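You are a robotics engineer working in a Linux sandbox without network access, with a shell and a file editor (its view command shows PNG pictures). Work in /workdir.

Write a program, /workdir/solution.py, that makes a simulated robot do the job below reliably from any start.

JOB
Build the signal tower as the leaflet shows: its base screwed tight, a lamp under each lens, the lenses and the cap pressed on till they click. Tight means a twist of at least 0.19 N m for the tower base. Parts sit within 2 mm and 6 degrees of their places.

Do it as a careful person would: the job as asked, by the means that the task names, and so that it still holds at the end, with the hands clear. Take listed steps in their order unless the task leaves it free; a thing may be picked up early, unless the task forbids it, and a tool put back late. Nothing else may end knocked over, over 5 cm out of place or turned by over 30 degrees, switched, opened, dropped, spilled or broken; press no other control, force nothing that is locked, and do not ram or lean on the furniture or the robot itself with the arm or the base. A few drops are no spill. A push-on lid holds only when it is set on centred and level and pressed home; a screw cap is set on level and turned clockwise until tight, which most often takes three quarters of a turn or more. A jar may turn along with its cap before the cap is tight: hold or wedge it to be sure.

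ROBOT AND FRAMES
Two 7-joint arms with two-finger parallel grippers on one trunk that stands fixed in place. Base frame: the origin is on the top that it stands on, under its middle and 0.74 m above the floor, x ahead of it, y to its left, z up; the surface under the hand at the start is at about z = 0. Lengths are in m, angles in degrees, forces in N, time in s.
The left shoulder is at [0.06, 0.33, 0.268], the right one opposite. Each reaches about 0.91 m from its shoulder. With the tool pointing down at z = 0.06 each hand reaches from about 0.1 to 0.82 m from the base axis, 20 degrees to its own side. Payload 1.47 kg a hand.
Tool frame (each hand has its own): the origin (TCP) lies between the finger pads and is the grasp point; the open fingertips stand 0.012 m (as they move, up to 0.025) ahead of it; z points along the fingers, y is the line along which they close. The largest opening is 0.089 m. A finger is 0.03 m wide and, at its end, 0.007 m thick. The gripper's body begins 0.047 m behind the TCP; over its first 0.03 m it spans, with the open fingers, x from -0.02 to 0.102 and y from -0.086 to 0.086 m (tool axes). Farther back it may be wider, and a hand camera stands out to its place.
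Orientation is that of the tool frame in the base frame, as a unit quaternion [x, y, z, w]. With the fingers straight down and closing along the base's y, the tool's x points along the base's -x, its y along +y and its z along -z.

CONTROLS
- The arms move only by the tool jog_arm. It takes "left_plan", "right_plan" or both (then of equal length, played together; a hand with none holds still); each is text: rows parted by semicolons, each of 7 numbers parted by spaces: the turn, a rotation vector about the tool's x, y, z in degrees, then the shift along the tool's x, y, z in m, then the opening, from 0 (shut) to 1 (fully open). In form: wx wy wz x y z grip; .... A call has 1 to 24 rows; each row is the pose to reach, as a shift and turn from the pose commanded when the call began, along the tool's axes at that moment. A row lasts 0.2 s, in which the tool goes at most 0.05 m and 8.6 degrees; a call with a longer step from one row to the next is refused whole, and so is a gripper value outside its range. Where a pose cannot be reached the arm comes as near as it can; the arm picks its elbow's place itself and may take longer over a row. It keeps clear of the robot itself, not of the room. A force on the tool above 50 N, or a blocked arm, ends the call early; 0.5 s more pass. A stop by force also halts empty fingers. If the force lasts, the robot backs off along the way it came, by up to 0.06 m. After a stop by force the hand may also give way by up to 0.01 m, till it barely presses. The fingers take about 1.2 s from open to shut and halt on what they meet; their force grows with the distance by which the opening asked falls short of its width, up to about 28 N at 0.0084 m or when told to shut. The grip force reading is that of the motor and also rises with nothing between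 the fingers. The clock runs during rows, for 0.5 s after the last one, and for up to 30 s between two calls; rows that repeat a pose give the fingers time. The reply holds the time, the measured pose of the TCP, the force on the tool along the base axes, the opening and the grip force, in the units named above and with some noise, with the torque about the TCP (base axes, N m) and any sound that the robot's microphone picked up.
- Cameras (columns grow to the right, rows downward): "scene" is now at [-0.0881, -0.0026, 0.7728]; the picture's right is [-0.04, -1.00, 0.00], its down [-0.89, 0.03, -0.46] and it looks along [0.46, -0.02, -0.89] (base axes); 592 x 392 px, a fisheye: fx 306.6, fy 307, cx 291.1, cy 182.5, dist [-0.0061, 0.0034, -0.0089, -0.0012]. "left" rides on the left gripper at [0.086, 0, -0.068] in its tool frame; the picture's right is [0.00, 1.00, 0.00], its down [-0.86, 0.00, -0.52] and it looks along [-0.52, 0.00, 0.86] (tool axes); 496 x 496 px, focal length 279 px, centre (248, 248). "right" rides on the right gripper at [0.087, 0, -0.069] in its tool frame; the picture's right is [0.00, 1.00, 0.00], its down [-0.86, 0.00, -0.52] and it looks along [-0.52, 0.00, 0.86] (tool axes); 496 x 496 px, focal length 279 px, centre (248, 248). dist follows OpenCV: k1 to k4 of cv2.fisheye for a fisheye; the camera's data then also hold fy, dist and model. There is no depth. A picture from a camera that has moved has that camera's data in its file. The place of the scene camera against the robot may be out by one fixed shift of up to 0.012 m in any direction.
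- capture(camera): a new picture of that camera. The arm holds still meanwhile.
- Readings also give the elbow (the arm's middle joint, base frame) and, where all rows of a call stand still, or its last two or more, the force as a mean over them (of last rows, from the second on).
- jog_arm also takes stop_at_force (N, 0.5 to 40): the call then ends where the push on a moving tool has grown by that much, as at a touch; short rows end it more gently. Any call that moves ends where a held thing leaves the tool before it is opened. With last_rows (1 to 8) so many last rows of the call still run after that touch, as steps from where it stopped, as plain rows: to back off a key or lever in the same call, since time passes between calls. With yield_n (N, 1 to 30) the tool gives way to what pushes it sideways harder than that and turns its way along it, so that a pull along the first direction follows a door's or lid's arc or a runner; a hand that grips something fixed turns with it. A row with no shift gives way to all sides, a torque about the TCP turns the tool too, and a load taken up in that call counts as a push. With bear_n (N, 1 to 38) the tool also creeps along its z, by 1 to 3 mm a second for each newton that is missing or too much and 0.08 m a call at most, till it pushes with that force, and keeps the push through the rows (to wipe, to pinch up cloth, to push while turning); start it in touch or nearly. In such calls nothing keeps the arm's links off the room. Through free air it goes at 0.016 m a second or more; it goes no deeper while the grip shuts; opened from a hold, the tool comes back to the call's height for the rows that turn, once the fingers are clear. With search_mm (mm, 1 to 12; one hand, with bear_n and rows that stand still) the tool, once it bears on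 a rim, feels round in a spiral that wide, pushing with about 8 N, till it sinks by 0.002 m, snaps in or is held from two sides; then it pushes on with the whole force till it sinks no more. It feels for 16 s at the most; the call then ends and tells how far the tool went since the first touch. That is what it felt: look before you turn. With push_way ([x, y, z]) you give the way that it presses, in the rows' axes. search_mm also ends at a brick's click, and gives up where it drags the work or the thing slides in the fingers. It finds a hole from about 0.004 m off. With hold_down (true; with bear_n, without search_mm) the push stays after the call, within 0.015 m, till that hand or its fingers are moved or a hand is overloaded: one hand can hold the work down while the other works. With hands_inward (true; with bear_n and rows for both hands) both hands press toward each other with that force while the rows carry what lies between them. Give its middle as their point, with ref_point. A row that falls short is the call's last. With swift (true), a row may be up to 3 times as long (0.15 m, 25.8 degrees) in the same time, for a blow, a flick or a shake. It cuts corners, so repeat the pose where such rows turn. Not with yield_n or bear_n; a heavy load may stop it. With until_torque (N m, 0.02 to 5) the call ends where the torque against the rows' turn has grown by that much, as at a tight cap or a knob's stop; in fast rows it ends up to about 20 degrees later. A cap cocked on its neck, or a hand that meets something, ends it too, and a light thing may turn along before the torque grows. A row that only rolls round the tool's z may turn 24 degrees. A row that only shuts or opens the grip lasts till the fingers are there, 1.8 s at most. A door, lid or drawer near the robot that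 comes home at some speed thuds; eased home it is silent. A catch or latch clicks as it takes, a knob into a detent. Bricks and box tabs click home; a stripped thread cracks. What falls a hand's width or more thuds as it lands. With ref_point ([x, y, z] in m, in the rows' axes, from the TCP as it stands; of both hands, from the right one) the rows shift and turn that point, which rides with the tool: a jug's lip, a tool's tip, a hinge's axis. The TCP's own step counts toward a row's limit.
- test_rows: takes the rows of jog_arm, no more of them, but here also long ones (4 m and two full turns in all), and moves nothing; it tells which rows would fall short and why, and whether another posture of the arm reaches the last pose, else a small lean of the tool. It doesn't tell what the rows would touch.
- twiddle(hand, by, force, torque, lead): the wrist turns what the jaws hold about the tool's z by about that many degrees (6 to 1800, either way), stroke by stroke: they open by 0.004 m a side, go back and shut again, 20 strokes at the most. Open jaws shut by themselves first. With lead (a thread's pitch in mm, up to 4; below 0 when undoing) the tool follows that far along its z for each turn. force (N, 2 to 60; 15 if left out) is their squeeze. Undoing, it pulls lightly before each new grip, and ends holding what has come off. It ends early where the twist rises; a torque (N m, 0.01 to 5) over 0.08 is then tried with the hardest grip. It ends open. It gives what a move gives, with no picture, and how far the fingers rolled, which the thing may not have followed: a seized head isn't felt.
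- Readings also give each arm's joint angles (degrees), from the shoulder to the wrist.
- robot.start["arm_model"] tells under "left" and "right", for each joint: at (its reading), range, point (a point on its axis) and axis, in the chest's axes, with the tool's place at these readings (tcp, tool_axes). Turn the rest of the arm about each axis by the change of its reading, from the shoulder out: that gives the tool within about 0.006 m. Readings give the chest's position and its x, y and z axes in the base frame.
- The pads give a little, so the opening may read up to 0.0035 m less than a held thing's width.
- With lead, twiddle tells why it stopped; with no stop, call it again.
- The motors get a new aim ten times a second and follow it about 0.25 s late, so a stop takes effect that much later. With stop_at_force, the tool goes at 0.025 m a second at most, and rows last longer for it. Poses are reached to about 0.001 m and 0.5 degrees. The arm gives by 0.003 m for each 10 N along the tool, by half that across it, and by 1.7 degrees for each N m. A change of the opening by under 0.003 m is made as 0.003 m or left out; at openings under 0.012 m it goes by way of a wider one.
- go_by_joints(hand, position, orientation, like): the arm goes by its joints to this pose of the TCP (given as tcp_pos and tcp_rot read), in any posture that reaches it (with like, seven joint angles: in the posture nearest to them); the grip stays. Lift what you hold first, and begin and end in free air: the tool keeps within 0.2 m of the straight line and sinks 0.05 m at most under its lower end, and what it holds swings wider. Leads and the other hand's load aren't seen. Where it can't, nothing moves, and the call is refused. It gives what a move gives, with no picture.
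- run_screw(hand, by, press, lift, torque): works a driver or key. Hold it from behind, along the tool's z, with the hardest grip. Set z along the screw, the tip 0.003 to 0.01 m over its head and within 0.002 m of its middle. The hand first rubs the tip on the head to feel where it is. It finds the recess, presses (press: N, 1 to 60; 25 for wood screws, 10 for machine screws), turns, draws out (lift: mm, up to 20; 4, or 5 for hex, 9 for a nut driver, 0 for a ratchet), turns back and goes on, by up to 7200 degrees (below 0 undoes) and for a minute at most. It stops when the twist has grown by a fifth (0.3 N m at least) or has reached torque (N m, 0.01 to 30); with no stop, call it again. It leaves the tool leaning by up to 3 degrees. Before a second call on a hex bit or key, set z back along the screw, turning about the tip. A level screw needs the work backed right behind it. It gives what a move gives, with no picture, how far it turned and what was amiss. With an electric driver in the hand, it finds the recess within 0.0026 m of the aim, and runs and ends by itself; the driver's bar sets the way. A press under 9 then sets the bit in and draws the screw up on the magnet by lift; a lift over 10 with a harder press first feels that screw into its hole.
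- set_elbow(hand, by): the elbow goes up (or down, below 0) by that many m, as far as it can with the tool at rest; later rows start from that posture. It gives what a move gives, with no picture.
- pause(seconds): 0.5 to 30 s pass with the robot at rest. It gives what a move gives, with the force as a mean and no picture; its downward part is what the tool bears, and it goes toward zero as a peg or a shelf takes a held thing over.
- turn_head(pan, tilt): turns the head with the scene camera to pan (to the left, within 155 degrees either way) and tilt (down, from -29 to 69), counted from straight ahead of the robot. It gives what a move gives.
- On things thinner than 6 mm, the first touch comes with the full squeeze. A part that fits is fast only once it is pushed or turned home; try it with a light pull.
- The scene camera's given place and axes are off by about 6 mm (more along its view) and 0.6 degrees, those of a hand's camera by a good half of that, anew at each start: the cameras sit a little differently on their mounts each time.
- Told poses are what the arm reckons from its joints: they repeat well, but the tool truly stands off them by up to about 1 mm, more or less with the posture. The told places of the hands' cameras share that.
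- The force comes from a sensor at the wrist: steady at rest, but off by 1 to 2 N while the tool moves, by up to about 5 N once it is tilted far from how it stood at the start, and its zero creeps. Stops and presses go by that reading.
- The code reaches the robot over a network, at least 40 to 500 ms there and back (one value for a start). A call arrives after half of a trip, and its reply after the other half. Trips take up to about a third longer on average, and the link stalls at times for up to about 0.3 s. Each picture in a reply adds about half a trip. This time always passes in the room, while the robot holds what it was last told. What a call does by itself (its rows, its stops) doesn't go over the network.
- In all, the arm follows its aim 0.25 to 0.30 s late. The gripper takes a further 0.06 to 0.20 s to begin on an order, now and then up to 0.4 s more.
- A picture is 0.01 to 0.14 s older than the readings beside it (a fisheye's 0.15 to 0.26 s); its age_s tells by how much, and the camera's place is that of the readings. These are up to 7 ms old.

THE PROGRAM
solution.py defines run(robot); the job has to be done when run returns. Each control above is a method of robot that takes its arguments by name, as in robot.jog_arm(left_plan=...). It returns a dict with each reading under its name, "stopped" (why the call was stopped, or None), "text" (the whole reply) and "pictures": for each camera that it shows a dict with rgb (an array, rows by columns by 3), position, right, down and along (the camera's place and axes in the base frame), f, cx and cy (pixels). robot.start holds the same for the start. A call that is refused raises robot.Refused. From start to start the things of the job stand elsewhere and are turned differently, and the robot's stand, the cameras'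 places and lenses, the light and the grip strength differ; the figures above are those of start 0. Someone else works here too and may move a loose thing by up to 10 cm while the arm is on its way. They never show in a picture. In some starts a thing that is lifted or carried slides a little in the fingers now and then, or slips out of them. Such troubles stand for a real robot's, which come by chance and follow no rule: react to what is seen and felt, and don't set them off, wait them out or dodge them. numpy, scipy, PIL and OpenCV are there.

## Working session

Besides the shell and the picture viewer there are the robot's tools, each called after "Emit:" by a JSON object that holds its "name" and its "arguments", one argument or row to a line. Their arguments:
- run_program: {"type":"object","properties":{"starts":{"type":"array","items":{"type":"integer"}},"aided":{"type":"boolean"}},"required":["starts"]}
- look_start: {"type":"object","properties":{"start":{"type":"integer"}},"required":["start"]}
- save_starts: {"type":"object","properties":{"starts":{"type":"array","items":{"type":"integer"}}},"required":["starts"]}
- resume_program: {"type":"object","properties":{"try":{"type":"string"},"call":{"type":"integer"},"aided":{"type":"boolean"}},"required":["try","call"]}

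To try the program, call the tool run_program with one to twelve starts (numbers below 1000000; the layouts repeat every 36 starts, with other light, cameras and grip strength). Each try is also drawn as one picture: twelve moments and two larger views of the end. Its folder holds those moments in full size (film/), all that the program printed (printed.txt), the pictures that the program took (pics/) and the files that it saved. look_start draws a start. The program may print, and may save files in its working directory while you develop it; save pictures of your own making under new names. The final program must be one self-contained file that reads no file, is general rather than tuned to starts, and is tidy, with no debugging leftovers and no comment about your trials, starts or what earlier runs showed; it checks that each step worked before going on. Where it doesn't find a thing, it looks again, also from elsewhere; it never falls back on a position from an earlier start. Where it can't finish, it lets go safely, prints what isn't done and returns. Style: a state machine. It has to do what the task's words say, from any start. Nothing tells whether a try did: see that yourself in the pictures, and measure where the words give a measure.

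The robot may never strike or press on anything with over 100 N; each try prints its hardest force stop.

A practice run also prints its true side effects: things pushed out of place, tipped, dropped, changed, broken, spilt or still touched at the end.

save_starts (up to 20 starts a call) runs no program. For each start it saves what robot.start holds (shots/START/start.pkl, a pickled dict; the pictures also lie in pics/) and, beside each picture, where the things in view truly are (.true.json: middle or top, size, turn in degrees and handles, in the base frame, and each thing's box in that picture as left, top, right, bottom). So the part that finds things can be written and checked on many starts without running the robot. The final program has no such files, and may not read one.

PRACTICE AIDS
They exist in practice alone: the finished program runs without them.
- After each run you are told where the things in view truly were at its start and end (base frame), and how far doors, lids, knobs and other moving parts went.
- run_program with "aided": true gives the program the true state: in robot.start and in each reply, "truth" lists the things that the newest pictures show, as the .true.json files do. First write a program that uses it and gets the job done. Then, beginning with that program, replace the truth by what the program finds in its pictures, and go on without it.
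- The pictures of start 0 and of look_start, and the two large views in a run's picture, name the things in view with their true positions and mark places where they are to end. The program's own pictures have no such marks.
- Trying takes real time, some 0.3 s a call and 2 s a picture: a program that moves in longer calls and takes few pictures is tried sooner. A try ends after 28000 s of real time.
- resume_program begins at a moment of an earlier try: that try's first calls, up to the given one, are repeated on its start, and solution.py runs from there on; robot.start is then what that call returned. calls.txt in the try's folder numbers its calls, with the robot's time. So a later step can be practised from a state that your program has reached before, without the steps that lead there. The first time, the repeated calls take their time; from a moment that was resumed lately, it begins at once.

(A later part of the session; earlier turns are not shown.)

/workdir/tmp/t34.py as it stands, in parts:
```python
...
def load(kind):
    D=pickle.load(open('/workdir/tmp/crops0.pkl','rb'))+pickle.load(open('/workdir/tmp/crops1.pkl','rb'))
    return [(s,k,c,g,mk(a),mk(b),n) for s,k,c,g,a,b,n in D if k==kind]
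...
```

View /workdir/tmp/s163.png

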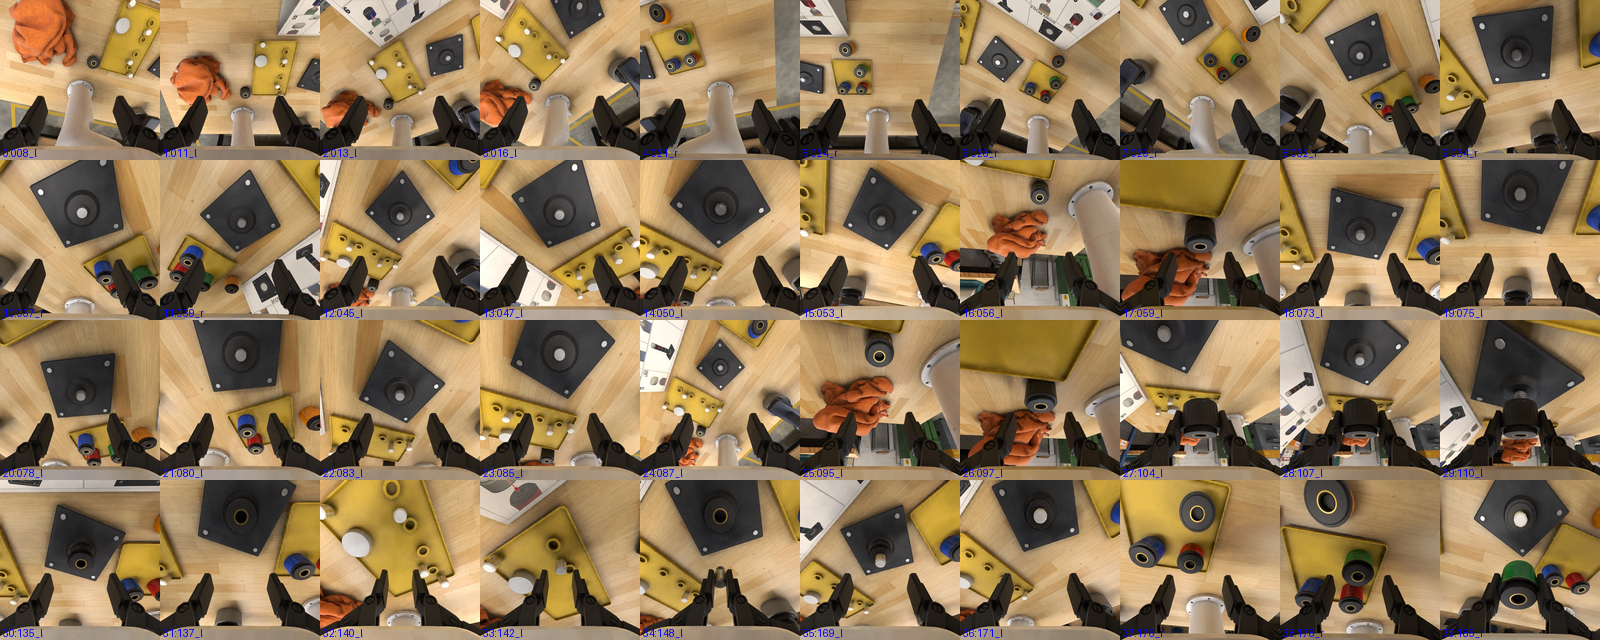

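```bash
cd /workdir && ls runs/072_start163 && ls runs/072_start163/pics | head -50 && cat runs/072_start163/pics/104_left.json && sed -n 50,136p runs/072_start163/calls.txt | tr '\n' ';' ; cat tmp/t47.py
```

```text
calls.txt
film
film.png
pics
printed.txt
solution.py
000_left.json
000_left.png
000_right.json
000_right.png
000_scene.json
000_scene.png
008_left.json
008_left.png
011_left.json
011_left.png
013_left.json
013_left.png
016_left.json
016_left.png
021_right.json
021_right.png
024_right.json
024_right.png
026_right.json
026_right.png
029_right.json
029_right.png
032_right.json
032_right.png
034_right.json
034_right.png
037_right.json
037_right.png
039_right.json
039_right.png
045_left.json
045_left.png
047_left.json
047_left.png
050_left.json
050_left.png
053_left.json
053_left.png
056_left.json
056_left.png
059_left.json
059_left.png
073_left.json
073_left.png
075_left.json
075_left.png
078_left.json
078_left.png
080_left.json
080_left.png
{"position": [0.3107, -0.1128, 0.194], "right": [-0.9853, -0.1709, 0.0002], "down": [-0.095, 0.549, 0.8305], "along": [-0.1421, 0.8182, -0.5571], "f": 279.3, "cx": 248.0, "cy": 248.0, "age_s": 0.03}50 123.7 s jog_arm;51 125.3 s jog_arm;52 128.3 s jog_arm;53 130.2 s go_by_joints;54 136.1 s jog_arm;55 136.6 s capture;56 139.3 s jog_arm;57 139.7 s capture;58 143.6 s jog_arm;59 144.0 s capture;60 146.6 s jog_arm;61 147.1 s capture;62 152.8 s jog_arm;63 153.1 s capture;64 155.8 s jog_arm;65 156.2 s capture;66 159.8 s jog_arm;67 160.3 s capture;68 164.9 s jog_arm;69 169.3 s jog_arm;70 171.6 s jog_arm;71 173.4 s jog_arm;72 178.6 s jog_arm;73 179.1 s capture;74 182.8 s jog_arm;75 183.2 s capture;76 185.5 s jog_arm;77 189.3 s jog_arm;78 191.6 s jog_arm;79 193.2 s jog_arm;80 197.7 s jog_arm;81 198.1 s capture;82 201.1 s jog_arm;83 201.5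 s capture;84 203.8 s jog_arm;85 205.7 s jog_arm;86 206.1 s capture;87 212.2 s jog_arm;88 213.7 s jog_arm;89 215.2 s jog_arm;90 216.8 s jog_arm;91 218.3 s jog_arm;92 219.9 s jog_arm;93 222.0 s jog_arm;94 223.6 s jog_arm;95 225.3 s jog_arm;96 227.6 s jog_arm;97 231.7 s jog_arm;98 308.1 s twiddle;99 312.3 s jog_arm;100 314.6 s jog_arm;101 315.9 s jog_arm;102 317.4 s jog_arm;103 319.0 s jog_arm;104 322.1 s jog_arm;105 324.5 s go_by_joints;106 330.1 s jog_arm;107 330.5 s capture;108 333.1 s jog_arm;109 333.5 s capture;110 342.0 s jog_arm;111 342.4 s capture;112 346.1 s jog_arm;113 346.5 s capture;114 348.8 s jog_arm;115 351.7 s jog_arm;116 353.5 s jog_arm;117 355.0 s jog_arm;118 358.5 s jog_arm;119 358.9 s capture;120 361.2 s jog_arm;121 362.7 s jog_arm;122 366.9 s jog_arm;123 368.4 s jog_arm;124 370.0 s jog_arm;125 371.6 s jog_arm;126 373.1 s jog_arm;127 374.8 s jog_arm;128 376.3 s jog_arm;129 377.9 s jog_arm;130 379.5 s jog_arm;131 381.0 s jog_arm;132 382.6 s jog_arm;133 384.1 s jog_arm;134 386.0 s jog_arm;135 387.6 s jog_arm;136 389.1 s jog_arm;"""t47.py NNN: for each run, the last oblique view of the tower's top at each lamp level, and the end frame"""
import sys,glob,json,numpy as np
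from PIL import Image, ImageDraw
runs=sorted(glob.glob(f'/workdir/runs/{sys.argv[1]}_*')); S=120
W=Image.new('RGB',(10*S,(len(runs)+1)//2*S))
feet=json.loads(sys.argv[2])
for k,(r,foot) in enumerate(zip(runs,feet)):
    x0,y0=(k%2)*5*S,(k//2)*S
    cams=[(f,json.load(open(f))) for f in sorted(glob.glob(r+'/pics/*.json')) if '000_' not in f]
    for j in range(4):
        top=np.array([*foot,0.082+0.038*j]); best=None
        for f,c in cams:
            d=top-np.array(c['position']); A=np.array([c['right'],c['down'],c['along']]); l=A@d
            if not (best and j==3) and 'left' in f and abs(-d[2]-0.125)<0.003 and abs(np.hypot(*d[:2])-0.086)<0.008 and c['along'][2]<-0.84: best=(f,l[:2]/l[2]*c['f']+248)
        if best:
            u,v=best[1]; W.paste(Image.open(best[0][:-4]+'png').convert('RGB').crop((int(u-75),int(v-95),int(u+75),int(v+55))).resize((S,S),Image.LANCZOS),(x0+j*S,y0))
    im=Image.open(sorted(glob.glob(r+'/film/*.png'))[-1]).convert('RGB'); w,h=im.size
    W.paste(im.crop((w//2-h//2,0,w//2+h//2,h)).resize((S,S),Image.LANCZOS),(x0+4*S,y0)); ImageDraw.Draw(W).text((x0+2,y0+2),r[-3:],fill=(255,0,255))
W.save('/workdir/tmp/a.png')
```

View /workdir/tmp/lamps072.png

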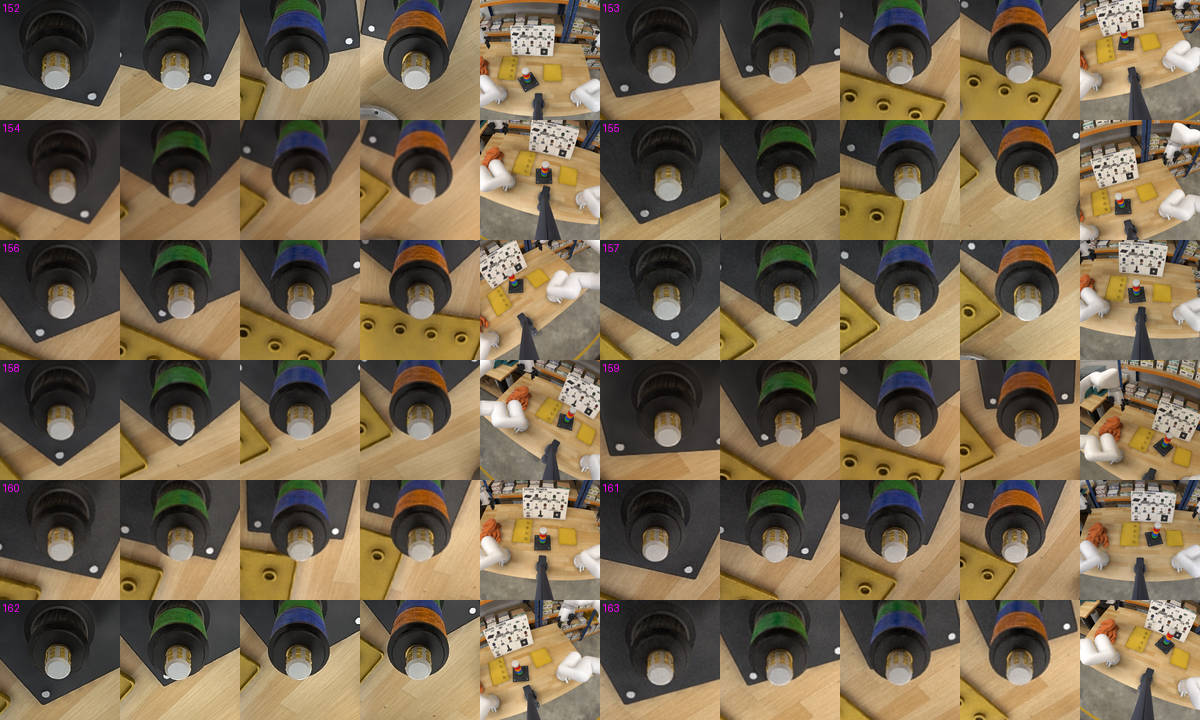

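```bash
cd /workdir && cat > tmp/t48.py <<'E'
import json,glob,numpy as np
from PIL import Image, ImageDraw
r='runs/072_start163/pics/'
names=['000_left','000_right','013_left','026_right','032_right','034_right','037_right','039_right','045_left','047_left','050_left','053_left','073_left','075_left','087_left','104_left']
W=Image.new('RGB',(4*330,4*330))
for k,n in enumerate(names):
    c=json.load(open(r+n+'.json')); im=Image.open(r+n+'.png').convert('RGB'); d=ImageDraw.Draw(im)
    A=np.array([c['right'],c['down'],c['along']]); l=A@(np.array([0.358,-0.046,0.04])-np.array(c['position']))
    u,v=l[:2]/l[2]*c['f']+248; d.ellipse((u-6,v-6,u+6,v+6),outline=(255,0,255),width=3); d.text((4,4),n,fill=(255,0,0))
    W.paste(im.resize((330,330),Image.LANCZOS),(k%4*330,k//4*330))
W.save('tmp/b.png')
E
python3 tmp/t48.py; sed -n 1,50p runs/072_start163/calls.txt | tr '\n' ';'
```

```text
1 2.0 s jog_arm;2 6.0 s go_by_joints;3 7.5 s jog_arm;4 11.4 s go_by_joints;5 14.1 s jog_arm;6 14.5 s capture;7 17.8 s jog_arm;8 18.2 s capture;9 21.7 s jog_arm;10 22.1 s capture;11 25.4 s jog_arm;12 25.7 s capture;13 29.6 s jog_arm;14 30.8 s go_by_joints;15 33.5 s jog_arm;16 33.9 s capture;17 37.2 s jog_arm;18 37.8 s capture;19 41.3 s jog_arm;20 41.7 s capture;21 45.0 s jog_arm;22 45.4 s capture;23 56.0 s jog_arm;24 56.5 s capture;25 60.5 s jog_arm;26 61.0 s capture;27 65.2 s jog_arm;28 65.7 s capture;29 69.7 s jog_arm;30 70.2 s capture;31 76.6 s jog_arm;32 78.0 s go_by_joints;33 82.8 s jog_arm;34 83.3 s capture;35 87.5 s jog_arm;36 87.8 s capture;37 92.1 s jog_arm;38 92.5 s capture;39 96.6 s jog_arm;40 97.0 s capture;41 103.8 s jog_arm;42 104.1 s capture;43 109.9 s jog_arm;44 110.4 s capture;45 112.8 s jog_arm;46 116.5 s jog_arm;47 118.7 s jog_arm;48 120.3 s jog_arm;49 122.2 s jog_arm;50 123.7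 s jog_arm;
```

View /workdir/tmp/b.png

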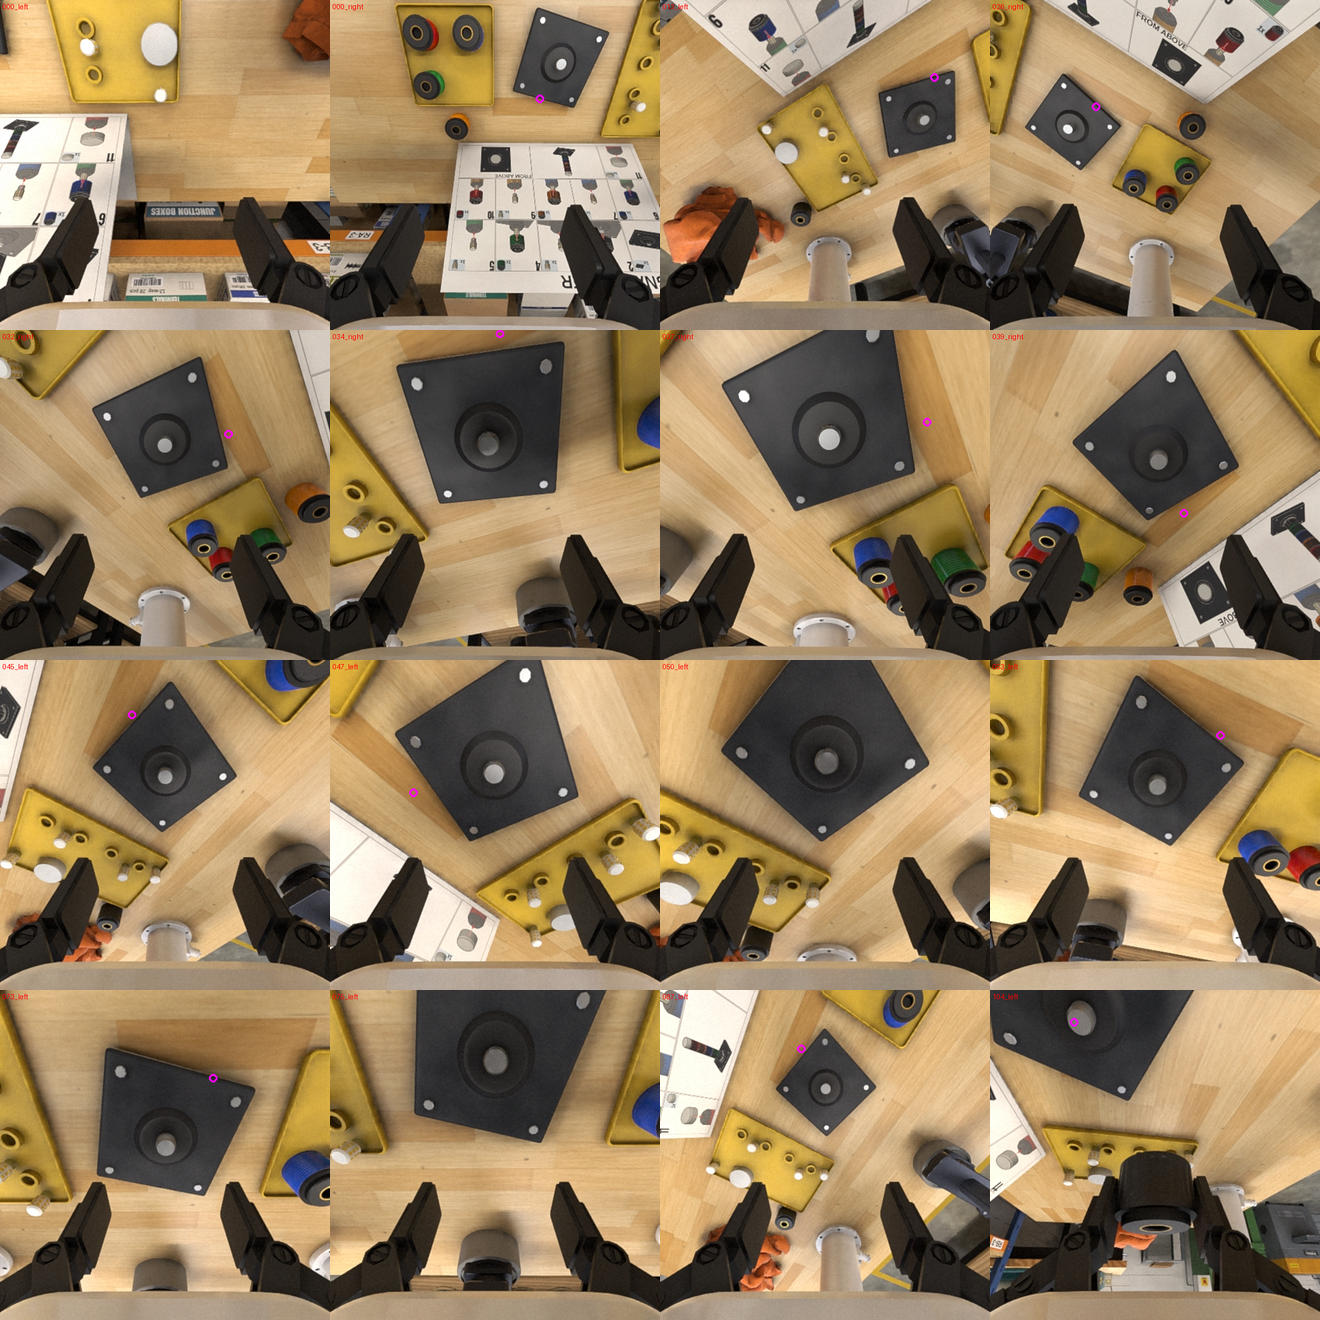

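Emit:
{"name": "run_program", "arguments": {
  "starts": [164,165,166,167,168,169,170,171,172,173,174,175]
}}

```text
start 164: the program ran to its end; ended at 983 s after 462 calls; force stops 0; side effects: none; picture: runs/073_start164/film.png
truly, at the start (base frame, m): weighted tower foot middle [0.278, 0.005, 0.017], turned -82.0 degrees; plug-in lamp middle [0.312, 0.199, 0.02], turned 79.0 degrees; plug-in lamp middle [0.35, 0.309, 0.016], turned -96.0 degrees; plug-in lamp middle [0.415, 0.295, 0.016], turned -109.0 degrees; tower base middle [0.253, 0.229, 0.024], turned 90.0 degrees; green lens middle [0.416, -0.215, 0.022], turned -151.0 degrees; blue lens middle [0.25, -0.179, 0.026], turned 90.0 degrees; orange lens middle [0.332, -0.179, 0.026], turned 90.0 degrees; red lens middle [0.296, -0.274, 0.026], turned 13.0 degrees; tower cap middle [0.405, 0.219, 0.014], turned 103.0 degrees; signal tower leaflet middle [0.561, -0.01, 0.133], turned -90.0 degrees; lamp tray middle [0.309, 0.193, 0.007], turned -90.0 degrees; box of terminals middle [0.748, -0.169, 0.215], turned -90.0 degrees; box of crimp lugs middle [0.738, -0.015, 0.2], turned -91.0 degrees; lens tray middle [0.291, -0.22, 0.006], turned -90.0 degrees; box of wood screws middle [0.733, 0.126, 0.17], turned -91.0 degrees
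truly, at the end (base frame, m): weighted tower foot middle [0.278, 0.005, 0.017], turned -82.0 degrees; tower base middle [0.278, 0.005, 0.04], turned 60.0 degrees; green lens middle [0.278, 0.005, 0.076], turned -151.0 degrees; blue lens middle [0.278, 0.005, 0.114], turned 112.0 degrees; orange lens middle [0.278, 0.005, 0.152], turned 100.0 degrees; red lens middle [0.278, 0.005, 0.191], turned 84.0 degrees; tower cap middle [0.278, 0.005, 0.217], turned 63.0 degrees; orange work t-shirt middle [0.273, 0.519, 0.04], its own corners (two of the hem, then the upper outer ends) [[0.151, 0.522, 0.002], [0.282, 0.531, 0.002], [0.175, 0.406, 0.009], [0.187, 0.583, 0.001]], the middle of its top edge [0.388, 0.493, 0.005], 14% lying open; lens tray middle [0.291, -0.22, 0.006], turned -90.0 degrees; lamp tray middle [0.309, 0.193, 0.007], turned -90.0 degrees
The tower is built: the base took 0.57 N m, and the lenses and the cap clicked.

start 165: the program ran to its end; ended at 872 s after 396 calls; force stops 0; side effects: none; picture: runs/073_start165/film.png
truly, at the start (base frame, m): weighted tower foot middle [0.191, 0.007, 0.017], turned 112.0 degrees; plug-in lamp middle [0.261, 0.16, 0.02], turned -177.0 degrees; plug-in lamp middle [0.312, 0.307, 0.016], turned -70.0 degrees; plug-in lamp middle [0.365, 0.293, 0.016], turned -172.0 degrees; plug-in lamp middle [0.209, 0.19, 0.02], turned 153.0 degrees; tower base middle [0.266, 0.236, 0.024], turned 90.0 degrees; green lens middle [0.332, -0.261, 0.026], turned 90.0 degrees; blue lens middle [0.313, -0.172, 0.026], turned 15.0 degrees; orange lens middle [0.417, -0.207, 0.022], turned -105.0 degrees; red lens middle [0.25, -0.261, 0.026], turned 90.0 degrees; tower cap middle [0.401, 0.195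, 0.014], turned -57.0 degrees; signal tower leaflet middle [0.571, 0.074, 0.133], turned -90.0 degrees; box of terminals middle [0.748, -0.169, 0.215], turned -90.0 degrees; box of crimp lugs middle [0.738, -0.015, 0.2], turned -91.0 degrees; lens tray middle [0.291, -0.22, 0.006], turned -90.0 degrees; box of terminals middle [0.748, -0.167, 0.165], turned -91.0 degrees
truly, at the end (base frame, m): weighted tower foot middle [0.191, 0.007, 0.017], turned 112.0 degrees; tower base middle [0.191, 0.007, 0.04], turned 7.0 degrees; green lens middle [0.191, 0.007, 0.076], turned 138.0 degrees; blue lens middle [0.191, 0.007, 0.114], turned 46.0 degrees; orange lens middle [0.191, 0.007, 0.152], turned -65.0 degrees; red lens middle [0.191, 0.007, 0.191], turned 118.0 degrees; tower cap middle [0.191, 0.007, 0.217], turned -117.0 degrees; orange work t-shirt middle [0.273, 0.519, 0.04], its own corners (two of the hem, then the upper outer ends) [[0.151, 0.522, 0.002], [0.282, 0.531, 0.002], [0.175, 0.406, 0.009], [0.188, 0.583, 0.001]], the middle of its top edge [0.388, 0.493, 0.005], 14% lying open; lens tray middle [0.291, -0.22, 0.006], turned -90.0 degrees; lamp tray middle [0.321, 0.2, 0.007], turned -90.0 degrees
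The tower is built: the base took 0.33 N m, and the lenses and the cap clicked.

start 166: the program ran to its end; ended at 1003 s after 437 calls; force stops 0; side effects: none; picture: runs/073_start166/film.png
truly, at the start (base frame, m): weighted tower foot middle [0.343, -0.024, 0.017], turned 130.0 degrees; plug-in lamp middle [0.389, 0.331, 0.009], turned -169.0 degrees; plug-in lamp middle [0.274, 0.166, 0.02], turned -156.0 degrees; plug-in lamp middle [0.352, 0.184, 0.02], turned -60.0 degrees; plug-in lamp middle [0.398, 0.188, 0.02], turned 173.0 degrees; tower base middle [0.149, 0.209, 0.02], turned -63.0 degrees; green lens middle [0.31, -0.273, 0.026], turned 94.0 degrees; blue lens middle [0.416, -0.207, 0.022], turned -11.0 degrees; orange lens middle [0.243, -0.173, 0.026], turned -103.0 degrees; red lens middle [0.235, -0.269, 0.026], turned -148.0 degrees; tower cap middle [0.338, 0.248, 0.014], turned -80.0 degrees; lamp tray middle [0.321, 0.2, 0.007], turned -90.0 degrees; signal tower leaflet middle [0.561, -0.01, 0.133], turned -90.0 degrees; box of wood screws middle [0.733, 0.126, 0.17], turned -91.0 degrees; box of terminals middle [0.748, 0.265, 0.165], turned -89.0 degrees; lens tray middle [0.291, -0.22, 0.006], turned -90.0 degrees
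truly, at the end (base frame, m): weighted tower foot middle [0.343, -0.024, 0.017], turned 130.0 degrees; tower base middle [0.343, -0.024, 0.04], turned -54.0 degrees; green lens middle [0.343, -0.024, 0.076], turned 143.0 degrees; blue lens middle [0.343, -0.024, 0.114], turned -11.0 degrees; orange lens middle [0.343, -0.024, 0.152], turned -122.0 degrees; red lens middle [0.343, -0.024, 0.191], turned -118.0 degrees; tower cap middle [0.343, -0.024, 0.217], turned -59.0 degrees; orange work t-shirt middle [0.273, 0.519, 0.04], its own corners (two of the hem, then the upper outer ends) [[0.151, 0.522, 0.002], [0.282, 0.531, 0.002], [0.175, 0.406, 0.009], [0.187, 0.583, 0.001]], the middle of its top edge [0.388, 0.493, 0.005], 14% lying open; lens tray middle [0.291, -0.22, 0.006], turned -90.0 degrees; lamp tray middle [0.321, 0.2, 0.007], turned -90.0 degrees
The tower is built: the base took 0.31 N m, and the lenses and the cap clicked.

start 167: the program ran to its end; ended at 864 s after 403 calls; force stops 0; side effects: none; picture: runs/073_start167/film.png
truly, at the start (base frame, m): weighted tower foot middle [0.306, 0.095, 0.017], turned -124.0 degrees; plug-in lamp middle [0.378, 0.407, 0.016], turned -179.0 degrees; plug-in lamp middle [0.43, 0.292, 0.02], turned -72.0 degrees; plug-in lamp middle [0.426, 0.257, 0.02], turned -80.0 degrees; plug-in lamp middle [0.252, 0.289, 0.02], turned 179.0 degrees; tower base middle [0.266, 0.336, 0.024], turned 90.0 degrees; green lens middle [0.329, -0.168, 0.026], turned 91.0 degrees; blue lens middle [0.419, -0.158, 0.022], turned -11.0 degrees; orange lens middle [0.328, -0.086, 0.026], turned 91.0 degrees; red lens middle [0.236, -0.145, 0.026], turned 17.0 degrees; tower cap middle [0.417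, 0.354, 0.014], turned -97.0 degrees; signal tower leaflet middle [0.561, 0.09, 0.133], turned -90.0 degrees; box of terminals middle [0.748, 0.365, 0.165], turned -89.0 degrees; lamp tray middle [0.321, 0.3, 0.007], turned -90.0 degrees; box of terminals middle [0.748, -0.069, 0.215], turned -90.0 degrees; box of crimp lugs middle [0.738, 0.517, 0.16], turned -91.0 degrees
truly, at the end (base frame, m): weighted tower foot middle [0.306, 0.095, 0.017], turned -124.0 degrees; tower base middle [0.306, 0.095, 0.04], turned 6.0 degrees; green lens middle [0.306, 0.095, 0.076], turned 111.0 degrees; blue lens middle [0.306, 0.095, 0.114], turned -12.0 degrees; orange lens middle [0.306, 0.095, 0.152], turned 111.0 degrees; red lens middle [0.306, 0.095, 0.191], turned 16.0 degrees; tower cap middle [0.306, 0.095, 0.217], turned -137.0 degrees; lamp tray middle [0.321, 0.3, 0.007], turned -90.0 degrees; orange work t-shirt middle [0.273, 0.619, 0.04], its own corners (two of the hem, then the upper outer ends) [[0.151, 0.622, 0.002], [0.282, 0.631, 0.002], [0.175, 0.506, 0.009], [0.188, 0.683, 0.001]], the middle of its top edge [0.388, 0.593, 0.005], 14% lying open; lens tray middle [0.287, -0.128, 0.006], turned -89.0 degrees
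The tower is built: the base took 0.34 N m, and the lenses and the cap clicked.

start 168: the program ran to its end; ended at 829 s after 402 calls; force stops 0; side effects: none; picture: runs/073_start168/film.png
truly, at the start (base frame, m): weighted tower foot middle [0.347, -0.013, 0.017], turned 82.0 degrees; plug-in lamp middle [0.235, 0.195, 0.02], turned -28.0 degrees; plug-in lamp middle [0.31, 0.195, 0.02], turned -46.0 degrees; plug-in lamp middle [0.376, 0.171, 0.02], turned 1.0 degrees; plug-in lamp middle [0.414, 0.2, 0.02], turned 96.0 degrees; tower base middle [0.228, 0.338, 0.02], turned -31.0 degrees; green lens middle [0.315, -0.248, 0.026], turned 174.0 degrees; blue lens middle [0.416, -0.203, 0.022], turned -54.0 degrees; orange lens middle [0.332, -0.179, 0.026], turned 90.0 degrees; red lens middle [0.234, -0.171, 0.026], turned -161.0 degrees; tower cap middle [0.366, 0.236, 0.014], turned 90.0 degrees; signal tower leaflet middle [0.561, -0.01, 0.133], turned -90.0 degrees; lamp tray middle [0.321, 0.2, 0.007], turned -90.0 degrees; lens tray middle [0.291, -0.22, 0.006], turned -90.0 degrees; box of terminals middle [0.748, -0.169, 0.215], turned -90.0 degrees; box of wood screws middle [0.733, 0.126, 0.17], turned -91.0 degrees
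truly, at the end (base frame, m): weighted tower foot middle [0.347, -0.013, 0.017], turned 82.0 degrees; tower base middle [0.347, -0.013, 0.04], turned -24.0 degrees; green lens middle [0.347, -0.013, 0.076], turned 170.0 degrees; blue lens middle [0.347, -0.013, 0.114], turned 27.0 degrees; orange lens middle [0.347, -0.013, 0.152], turned 85.0 degrees; red lens middle [0.347, -0.013, 0.191], turned 172.0 degrees; tower cap middle [0.347, -0.013, 0.217], turned 110.0 degrees; orange work t-shirt middle [0.273, 0.519, 0.04], its own corners (two of the hem, then the upper outer ends) [[0.151, 0.522, 0.002], [0.282, 0.531, 0.002], [0.175, 0.406, 0.009], [0.187, 0.583, 0.001]], the middle of its top edge [0.388, 0.493, 0.005], 14% lying open; lens tray middle [0.29, -0.22, 0.006], turned -90.0 degrees; lamp tray middle [0.321, 0.2, 0.007], turned -90.0 degrees
The tower is built: the base took 0.32 N m, and the lenses and the cap clicked.

start 169: the program ran to its end; ended at 945 s after 411 calls; force stops 0; side effects: none; picture: runs/073_start169/film.png
truly, at the start (base frame, m): weighted tower foot middle [0.18, 0.049, 0.017], turned 129.0 degrees; plug-in lamp middle [0.275, 0.198, 0.02], turned 103.0 degrees; plug-in lamp middle [0.307, 0.27, 0.02], turned -166.0 degrees; plug-in lamp middle [0.236, 0.362, 0.016], turned -171.0 degrees; plug-in lamp middle [0.298, 0.345, 0.016], turned 51.0 degrees; tower base middle [0.193, 0.277, 0.024], turned -27.0 degrees; green lens middle [0.369, -0.152, 0.022], turned 97.0 degrees; blue lens middle [0.248, -0.124, 0.026], turned 40.0 degrees; orange lens middle [0.287, -0.222, 0.026], turned -111.0 degrees; red lens middle [0.187, -0.212, 0.026], turned 102.0 degrees; tower cap middle [0.366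, 0.305, 0.014], turned -141.0 degrees; signal tower leaflet middle [0.511, 0.04, 0.133], turned -90.0 degrees; box of crimp lugs middle [0.688, 0.035, 0.2], turned -91.0 degrees; box of terminals middle [0.698, -0.119, 0.215], turned -90.0 degrees; box of terminals middle [0.698, -0.117, 0.165], turned -91.0 degrees; box of wood screws middle [0.683, 0.176, 0.17], turned -91.0 degrees
truly, at the end (base frame, m): weighted tower foot middle [0.18, 0.05, 0.017], turned 129.0 degrees; tower base middle [0.18, 0.05, 0.04], turned -47.0 degrees; green lens middle [0.18, 0.05, 0.076], turned 119.0 degrees; blue lens middle [0.18, 0.05, 0.114], turned 67.0 degrees; orange lens middle [0.18, 0.05, 0.152], turned -21.0 degrees; red lens middle [0.18, 0.05, 0.191], turned 143.0 degrees; tower cap middle [0.18, 0.05, 0.217], turned 142.0 degrees; orange work t-shirt middle [0.223, 0.569, 0.04], its own corners (two of the hem, then the upper outer ends) [[0.101, 0.572, 0.002], [0.232, 0.581, 0.002], [0.125, 0.456, 0.009], [0.138, 0.633, 0.001]], the middle of its top edge [0.338, 0.543, 0.005], 14% lying open; lamp tray middle [0.271, 0.25, 0.007], turned -90.0 degrees; box of wall plugs middle [0.693, -0.433, 0.26], turned -90.0 degrees; lens tray middle [0.241, -0.17, 0.006], turned -90.0 degrees; box of wall plugs middle [0.693, -0.436, 0.18], turned -91.0 degrees; box of crimp lugs middle [0.688, 0.467, 0.16], turned -91.0 degrees; box of terminals middle [0.698, 0.315, 0.165], turned -89.0 degrees; box of wood screws middle [0.683, 0.594, 0.23], turned -91.0 degrees
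The tower is built: the base took 0.37 N m, and the lenses and the cap clicked.

start 170: the program ran to its end; ended at 802 s after 398 calls; force stops 0; side effects: none; picture: runs/073_start170/film.png
truly, at the start (base frame, m): weighted tower foot middle [0.247, 0.011, 0.017], turned 166.0 degrees; plug-in lamp middle [0.394, 0.178, 0.02], turned 12.0 degrees; plug-in lamp middle [0.288, 0.307, 0.016], turned 132.0 degrees; plug-in lamp middle [0.303, 0.178, 0.02], turned 164.0 degrees; plug-in lamp middle [0.43, 0.192, 0.02], turned 63.0 degrees; tower base middle [0.236, 0.247, 0.024], turned 9.0 degrees; green lens middle [0.332, -0.261, 0.026], turned 90.0 degrees; blue lens middle [0.25, -0.179, 0.026], turned 90.0 degrees; orange lens middle [0.431, -0.26, 0.022], turned 103.0 degrees; red lens middle [0.25, -0.261, 0.026], turned 90.0 degrees; tower cap middle [0.366, 0.236, 0.014], turned 90.0 degrees; lamp tray middle [0.321, 0.2, 0.007], turned -90.0 degrees; signal tower leaflet middle [0.566, 0.005, 0.133], turned -89.0 degrees; lens tray middle [0.291, -0.22, 0.006], turned -90.0 degrees; box of terminals middle [0.748, -0.169, 0.215], turned -90.0 degrees; box of wood screws middle [0.733, 0.126, 0.17], turned -91.0 degrees
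truly, at the end (base frame, m): weighted tower foot middle [0.246, 0.011, 0.017], turned 166.0 degrees; tower base middle [0.246, 0.011, 0.04], turned -14.0 degrees; green lens middle [0.246, 0.011, 0.076], turned 120.0 degrees; blue lens middle [0.246, 0.011, 0.114], turned 92.0 degrees; orange lens middle [0.246, 0.011, 0.152], turned 103.0 degrees; red lens middle [0.246, 0.011, 0.191], turned 101.0 degrees; tower cap middle [0.246, 0.011, 0.217], turned 100.0 degrees; orange work t-shirt middle [0.273, 0.519, 0.04], its own corners (two of the hem, then the upper outer ends) [[0.151, 0.522, 0.002], [0.282, 0.531, 0.002], [0.175, 0.406, 0.009], [0.187, 0.583, 0.001]], the middle of its top edge [0.388, 0.493, 0.005], 14% lying open; lens tray middle [0.291, -0.22, 0.006], turned -90.0 degrees; lamp tray middle [0.321, 0.2, 0.007], turned -90.0 degrees
The tower is built: the base took 0.32 N m, and the lenses and the cap clicked.

start 171: the program ran to its end; ended at 1055 s after 437 calls; force stops 0; side effects: none; picture: runs/073_start171/film.png
truly, at the start (base frame, m): weighted tower foot middle [0.262, 0.01, 0.017], turned -81.0 degrees; plug-in lamp middle [0.375, 0.311, 0.016], turned 45.0 degrees; plug-in lamp middle [0.286, 0.178, 0.02], turned 59.0 degrees; plug-in lamp middle [0.302, 0.294, 0.016], turned 55.0 degrees; plug-in lamp middle [0.413, 0.197, 0.02], turned -178.0 degrees; tower base middle [0.141, 0.222, 0.02], turned 50.0 degrees; green lens middle [0.418, -0.206, 0.022], turned -100.0 degrees; blue lens middle [0.252, -0.288, 0.026], turned 101.0 degrees; orange lens middle [0.327, -0.19, 0.026], turned 89.0 degrees; red lens middle [0.334, -0.276, 0.026], turned 22.0 degrees; tower cap middle [0.345, 0.234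, 0.014], turned 20.0 degrees; signal tower leaflet middle [0.565, -0.025, 0.133], turned -90.0 degrees; lamp tray middle [0.321, 0.2, 0.007], turned -90.0 degrees; box of crimp lugs middle [0.738, -0.015, 0.2], turned -91.0 degrees; box of wood screws middle [0.733, 0.126, 0.17], turned -91.0 degrees; lens tray middle [0.286, -0.231, 0.006], turned -91.0 degrees
truly, at the end (base frame, m): weighted tower foot middle [0.262, 0.009, 0.017], turned -81.0 degrees; tower base middle [0.262, 0.009, 0.04], turned 38.0 degrees; green lens middle [0.262, 0.009, 0.076], turned -101.0 degrees; blue lens middle [0.262, 0.009, 0.114], turned 135.0 degrees; orange lens middle [0.262, 0.009, 0.152], turned 89.0 degrees; red lens middle [0.262, 0.009, 0.191], turned 53.0 degrees; tower cap middle [0.262, 0.009, 0.217], turned 29.0 degrees; orange work t-shirt middle [0.273, 0.519, 0.04], its own corners (two of the hem, then the upper outer ends) [[0.151, 0.522, 0.002], [0.282, 0.531, 0.002], [0.175, 0.406, 0.009], [0.187, 0.583, 0.001]], the middle of its top edge [0.388, 0.493, 0.005], 14% lying open; lens tray middle [0.286, -0.231, 0.006], turned -91.0 degrees; lamp tray middle [0.321, 0.2, 0.007], turned -90.0 degrees
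Trouble after 4 parts, in GRIP: the fingers met something over the blue.
The tower is built: the base took 0.33 N m, and the lenses and the cap clicked.

start 172: the program ran to its end; ended at 838 s after 402 calls; force stops 0; side effects: none; picture: runs/073_start172/film.png
truly, at the start (base frame, m): weighted tower foot middle [0.279, 0.034, 0.017], turned 122.0 degrees; plug-in lamp middle [0.258, 0.361, 0.016], turned -109.0 degrees; plug-in lamp middle [0.308, 0.344, 0.016], turned -42.0 degrees; plug-in lamp middle [0.246, 0.228, 0.02], turned 81.0 degrees; plug-in lamp middle [0.352, 0.233, 0.02], turned -178.0 degrees; tower base middle [0.174, 0.276, 0.024], turned 11.0 degrees; green lens middle [0.282, -0.211, 0.026], turned 90.0 degrees; blue lens middle [0.2, -0.129, 0.026], turned 90.0 degrees; orange lens middle [0.377, -0.23, 0.022], turned -81.0 degrees; red lens middle [0.274, -0.137, 0.026], turned 170.0 degrees; tower cap middle [0.34, 0.289, 0.014], turned -5.0 degrees; signal tower leaflet middle [0.512, 0.033, 0.133], turned -89.0 degrees; box of terminals middle [0.698, -0.119, 0.215], turned -90.0 degrees; lamp tray middle [0.271, 0.25, 0.007], turned -90.0 degrees; lens tray middle [0.241, -0.17, 0.006], turned -90.0 degrees; box of crimp lugs middle [0.688, 0.035, 0.2], turned -91.0 degrees
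truly, at the end (base frame, m): weighted tower foot middle [0.279, 0.034, 0.017], turned 122.0 degrees; tower base middle [0.279, 0.034, 0.04], turned 18.0 degrees; green lens middle [0.279, 0.034, 0.076], turned 90.0 degrees; blue lens middle [0.279, 0.034, 0.114], turned 119.0 degrees; orange lens middle [0.279, 0.034, 0.152], turned -24.0 degrees; red lens middle [0.279, 0.034, 0.191], turned 170.0 degrees; tower cap middle [0.279, 0.034, 0.217], turned 7.0 degrees; orange work t-shirt middle [0.223, 0.569, 0.04], its own corners (two of the hem, then the upper outer ends) [[0.101, 0.572, 0.002], [0.232, 0.581, 0.002], [0.125, 0.456, 0.009], [0.138, 0.633, 0.001]], the middle of its top edge [0.338, 0.543, 0.005], 14% lying open; lamp tray middle [0.271, 0.25, 0.007], turned -90.0 degrees; box of wall plugs middle [0.693, -0.433, 0.26], turned -90.0 degrees; lens tray middle [0.241, -0.17, 0.006], turned -90.0 degrees; box of wall plugs middle [0.693, -0.436, 0.18], turned -91.0 degrees; box of crimp lugs middle [0.688, 0.467, 0.16], turned -91.0 degrees; box of wood screws middle [0.683, 0.594, 0.23], turned -91.0 degrees; box of terminals middle [0.698, 0.315, 0.165], turned -89.0 degrees
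The tower is built: the base took 0.33 N m, and the lenses and the cap clicked.

start 173: the program ran to its end; ended at 790 s after 395 calls; force stops 0; side effects: none; picture: runs/073_start173/film.png
truly, at the start (base frame, m): weighted tower foot middle [0.347, -0.019, 0.017], turned 1.0 degrees; plug-in lamp middle [0.389, 0.314, 0.016], turned -159.0 degrees; plug-in lamp middle [0.3, 0.269, 0.02], turned 113.0 degrees; plug-in lamp middle [0.374, 0.179, 0.02], turned -91.0 degrees; plug-in lamp middle [0.208, 0.194, 0.02], turned 63.0 degrees; tower base middle [0.225, 0.314, 0.02], turned 121.0 degrees; green lens middle [0.407, -0.228, 0.022], turned -87.0 degrees; blue lens middle [0.25, -0.179, 0.026], turned 90.0 degrees; orange lens middle [0.332, -0.179, 0.026], turned 90.0 degrees; red lens middle [0.304, -0.268, 0.026], turned 41.0 degrees; tower cap middle [0.366, 0.236, 0.014], turned 90.0 degrees; lamp tray middle [0.321, 0.2, 0.007], turned -90.0 degrees; signal tower leaflet middle [0.561, -0.01, 0.133], turned -90.0 degrees; box of wood screws middle [0.733, 0.126, 0.17], turned -91.0 degrees; box of terminals middle [0.748, 0.265, 0.165], turned -89.0 degrees; lens tray middle [0.291, -0.22, 0.006], turned -90.0 degrees
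truly, at the end (base frame, m): weighted tower foot middle [0.347, -0.018, 0.017], turned 1.0 degrees; tower base middle [0.347, -0.018, 0.04], turned 69.0 degrees; green lens middle [0.347, -0.018, 0.076], turned -17.0 degrees; blue lens middle [0.347, -0.018, 0.114], turned 131.0 degrees; orange lens middle [0.347, -0.018, 0.152], turned 90.0 degrees; red lens middle [0.347, -0.018, 0.191], turned 90.0 degrees; tower cap middle [0.347, -0.018, 0.217], turned 98.0 degrees; orange work t-shirt middle [0.273, 0.519, 0.04], its own corners (two of the hem, then the upper outer ends) [[0.151, 0.522, 0.002], [0.282, 0.531, 0.002], [0.175, 0.406, 0.009], [0.187, 0.583, 0.001]], the middle of its top edge [0.388, 0.493, 0.005], 14% lying open; lens tray middle [0.291, -0.22, 0.006], turned -90.0 degrees; lamp tray middle [0.321, 0.2, 0.007], turned -90.0 degrees
The tower is built: the base took 0.32 N m, and the lenses and the cap clicked.

start 174: the program ran to its end; ended at 892 s after 408 calls; force stops 0; side effects: none; picture: runs/073_start174/film.png
truly, at the start (base frame, m): weighted tower foot middle [0.191, -0.029, 0.017], turned -159.0 degrees; plug-in lamp middle [0.26, 0.149, 0.02], turned -93.0 degrees; plug-in lamp middle [0.328, 0.217, 0.02], turned -98.0 degrees; plug-in lamp middle [0.304, 0.309, 0.016], turned -67.0 degrees; plug-in lamp middle [0.399, 0.314, 0.016], turned -6.0 degrees; tower base middle [0.183, 0.33, 0.02], turned 168.0 degrees; green lens middle [0.332, -0.261, 0.026], turned 90.0 degrees; blue lens middle [0.25, -0.179, 0.026], turned 90.0 degrees; orange lens middle [0.409, -0.178, 0.022], turned 49.0 degrees; red lens middle [0.401, -0.28, 0.022], turned -74.0 degrees; tower cap middle [0.417, 0.215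, 0.014], turned -115.0 degrees; signal tower leaflet middle [0.561, -0.01, 0.133], turned -90.0 degrees; lamp tray middle [0.321, 0.2, 0.007], turned -90.0 degrees; lens tray middle [0.291, -0.22, 0.006], turned -90.0 degrees; box of crimp lugs middle [0.738, -0.015, 0.2], turned -91.0 degrees; box of terminals middle [0.748, -0.169, 0.215], turned -90.0 degrees
truly, at the end (base frame, m): weighted tower foot middle [0.191, -0.029, 0.017], turned -160.0 degrees; tower base middle [0.191, -0.029, 0.04], turned 170.0 degrees; green lens middle [0.191, -0.029, 0.076], turned 150.0 degrees; blue lens middle [0.191, -0.029, 0.114], turned 120.0 degrees; orange lens middle [0.191, -0.029, 0.152], turned 48.0 degrees; red lens middle [0.191, -0.029, 0.191], turned -1.0 degrees; tower cap middle [0.191, -0.029, 0.217], turned -65.0 degrees; orange work t-shirt middle [0.273, 0.519, 0.04], its own corners (two of the hem, then the upper outer ends) [[0.151, 0.522, 0.002], [0.282, 0.531, 0.002], [0.175, 0.406, 0.009], [0.188, 0.583, 0.001]], the middle of its top edge [0.388, 0.493, 0.005], 14% lying open; lens tray middle [0.291, -0.22, 0.006], turned -90.0 degrees; lamp tray middle [0.321, 0.2, 0.007], turned -90.0 degrees
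The tower is built: the base took 0.34 N m, and the lenses and the cap clicked.

start 175: the program ran to its end; ended at 935 s after 412 calls; force stops 0; side effects: none; picture: runs/073_start175/film.png
truly, at the start (base frame, m): weighted tower foot middle [0.223, -0.019, 0.017], turned -99.0 degrees; plug-in lamp middle [0.329, 0.315, 0.016], turned -54.0 degrees; plug-in lamp middle [0.245, 0.194, 0.02], turned 113.0 degrees; plug-in lamp middle [0.256, 0.156, 0.02], turned -80.0 degrees; plug-in lamp middle [0.378, 0.187, 0.02], turned -8.0 degrees; tower base middle [0.155, 0.242, 0.02], turned 14.0 degrees; green lens middle [0.415, -0.214, 0.022], turned 71.0 degrees; blue lens middle [0.25, -0.179, 0.026], turned 90.0 degrees; orange lens middle [0.33, -0.235, 0.026], turned -128.0 degrees; red lens middle [0.25, -0.261, 0.026], turned 90.0 degrees; tower cap middle [0.356, 0.249, 0.014], turned 117.0 degrees; lamp tray middle [0.321, 0.2, 0.007], turned -90.0 degrees; signal tower leaflet middle [0.561, -0.01, 0.133], turned -90.0 degrees; lens tray middle [0.291, -0.22, 0.006], turned -90.0 degrees; box of terminals middle [0.748, 0.265, 0.165], turned -89.0 degrees; box of wood screws middle [0.733, 0.126, 0.17], turned -91.0 degrees
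truly, at the end (base frame, m): weighted tower foot middle [0.223, -0.019, 0.017], turned -100.0 degrees; tower base middle [0.223, -0.019, 0.04], turned 10.0 degrees; green lens middle [0.223, -0.019, 0.076], turned 72.0 degrees; blue lens middle [0.223, -0.019, 0.114], turned 131.0 degrees; orange lens middle [0.223, -0.019, 0.152], turned -122.0 degrees; red lens middle [0.223, -0.019, 0.191], turned 112.0 degrees; tower cap middle [0.223, -0.019, 0.217], turned 128.0 degrees; orange work t-shirt middle [0.273, 0.519, 0.04], its own corners (two of the hem, then the upper outer ends) [[0.151, 0.522, 0.002], [0.282, 0.531, 0.002], [0.175, 0.406, 0.009], [0.187, 0.583, 0.001]], the middle of its top edge [0.388, 0.493, 0.005], 14% lying open; lens tray middle [0.291, -0.22, 0.006], turned -90.0 degrees; lamp tray middle [0.321, 0.2, 0.007], turned -90.0 degrees
The tower is built: the base took 0.32 N m, and the lenses and the cap clicked.
```

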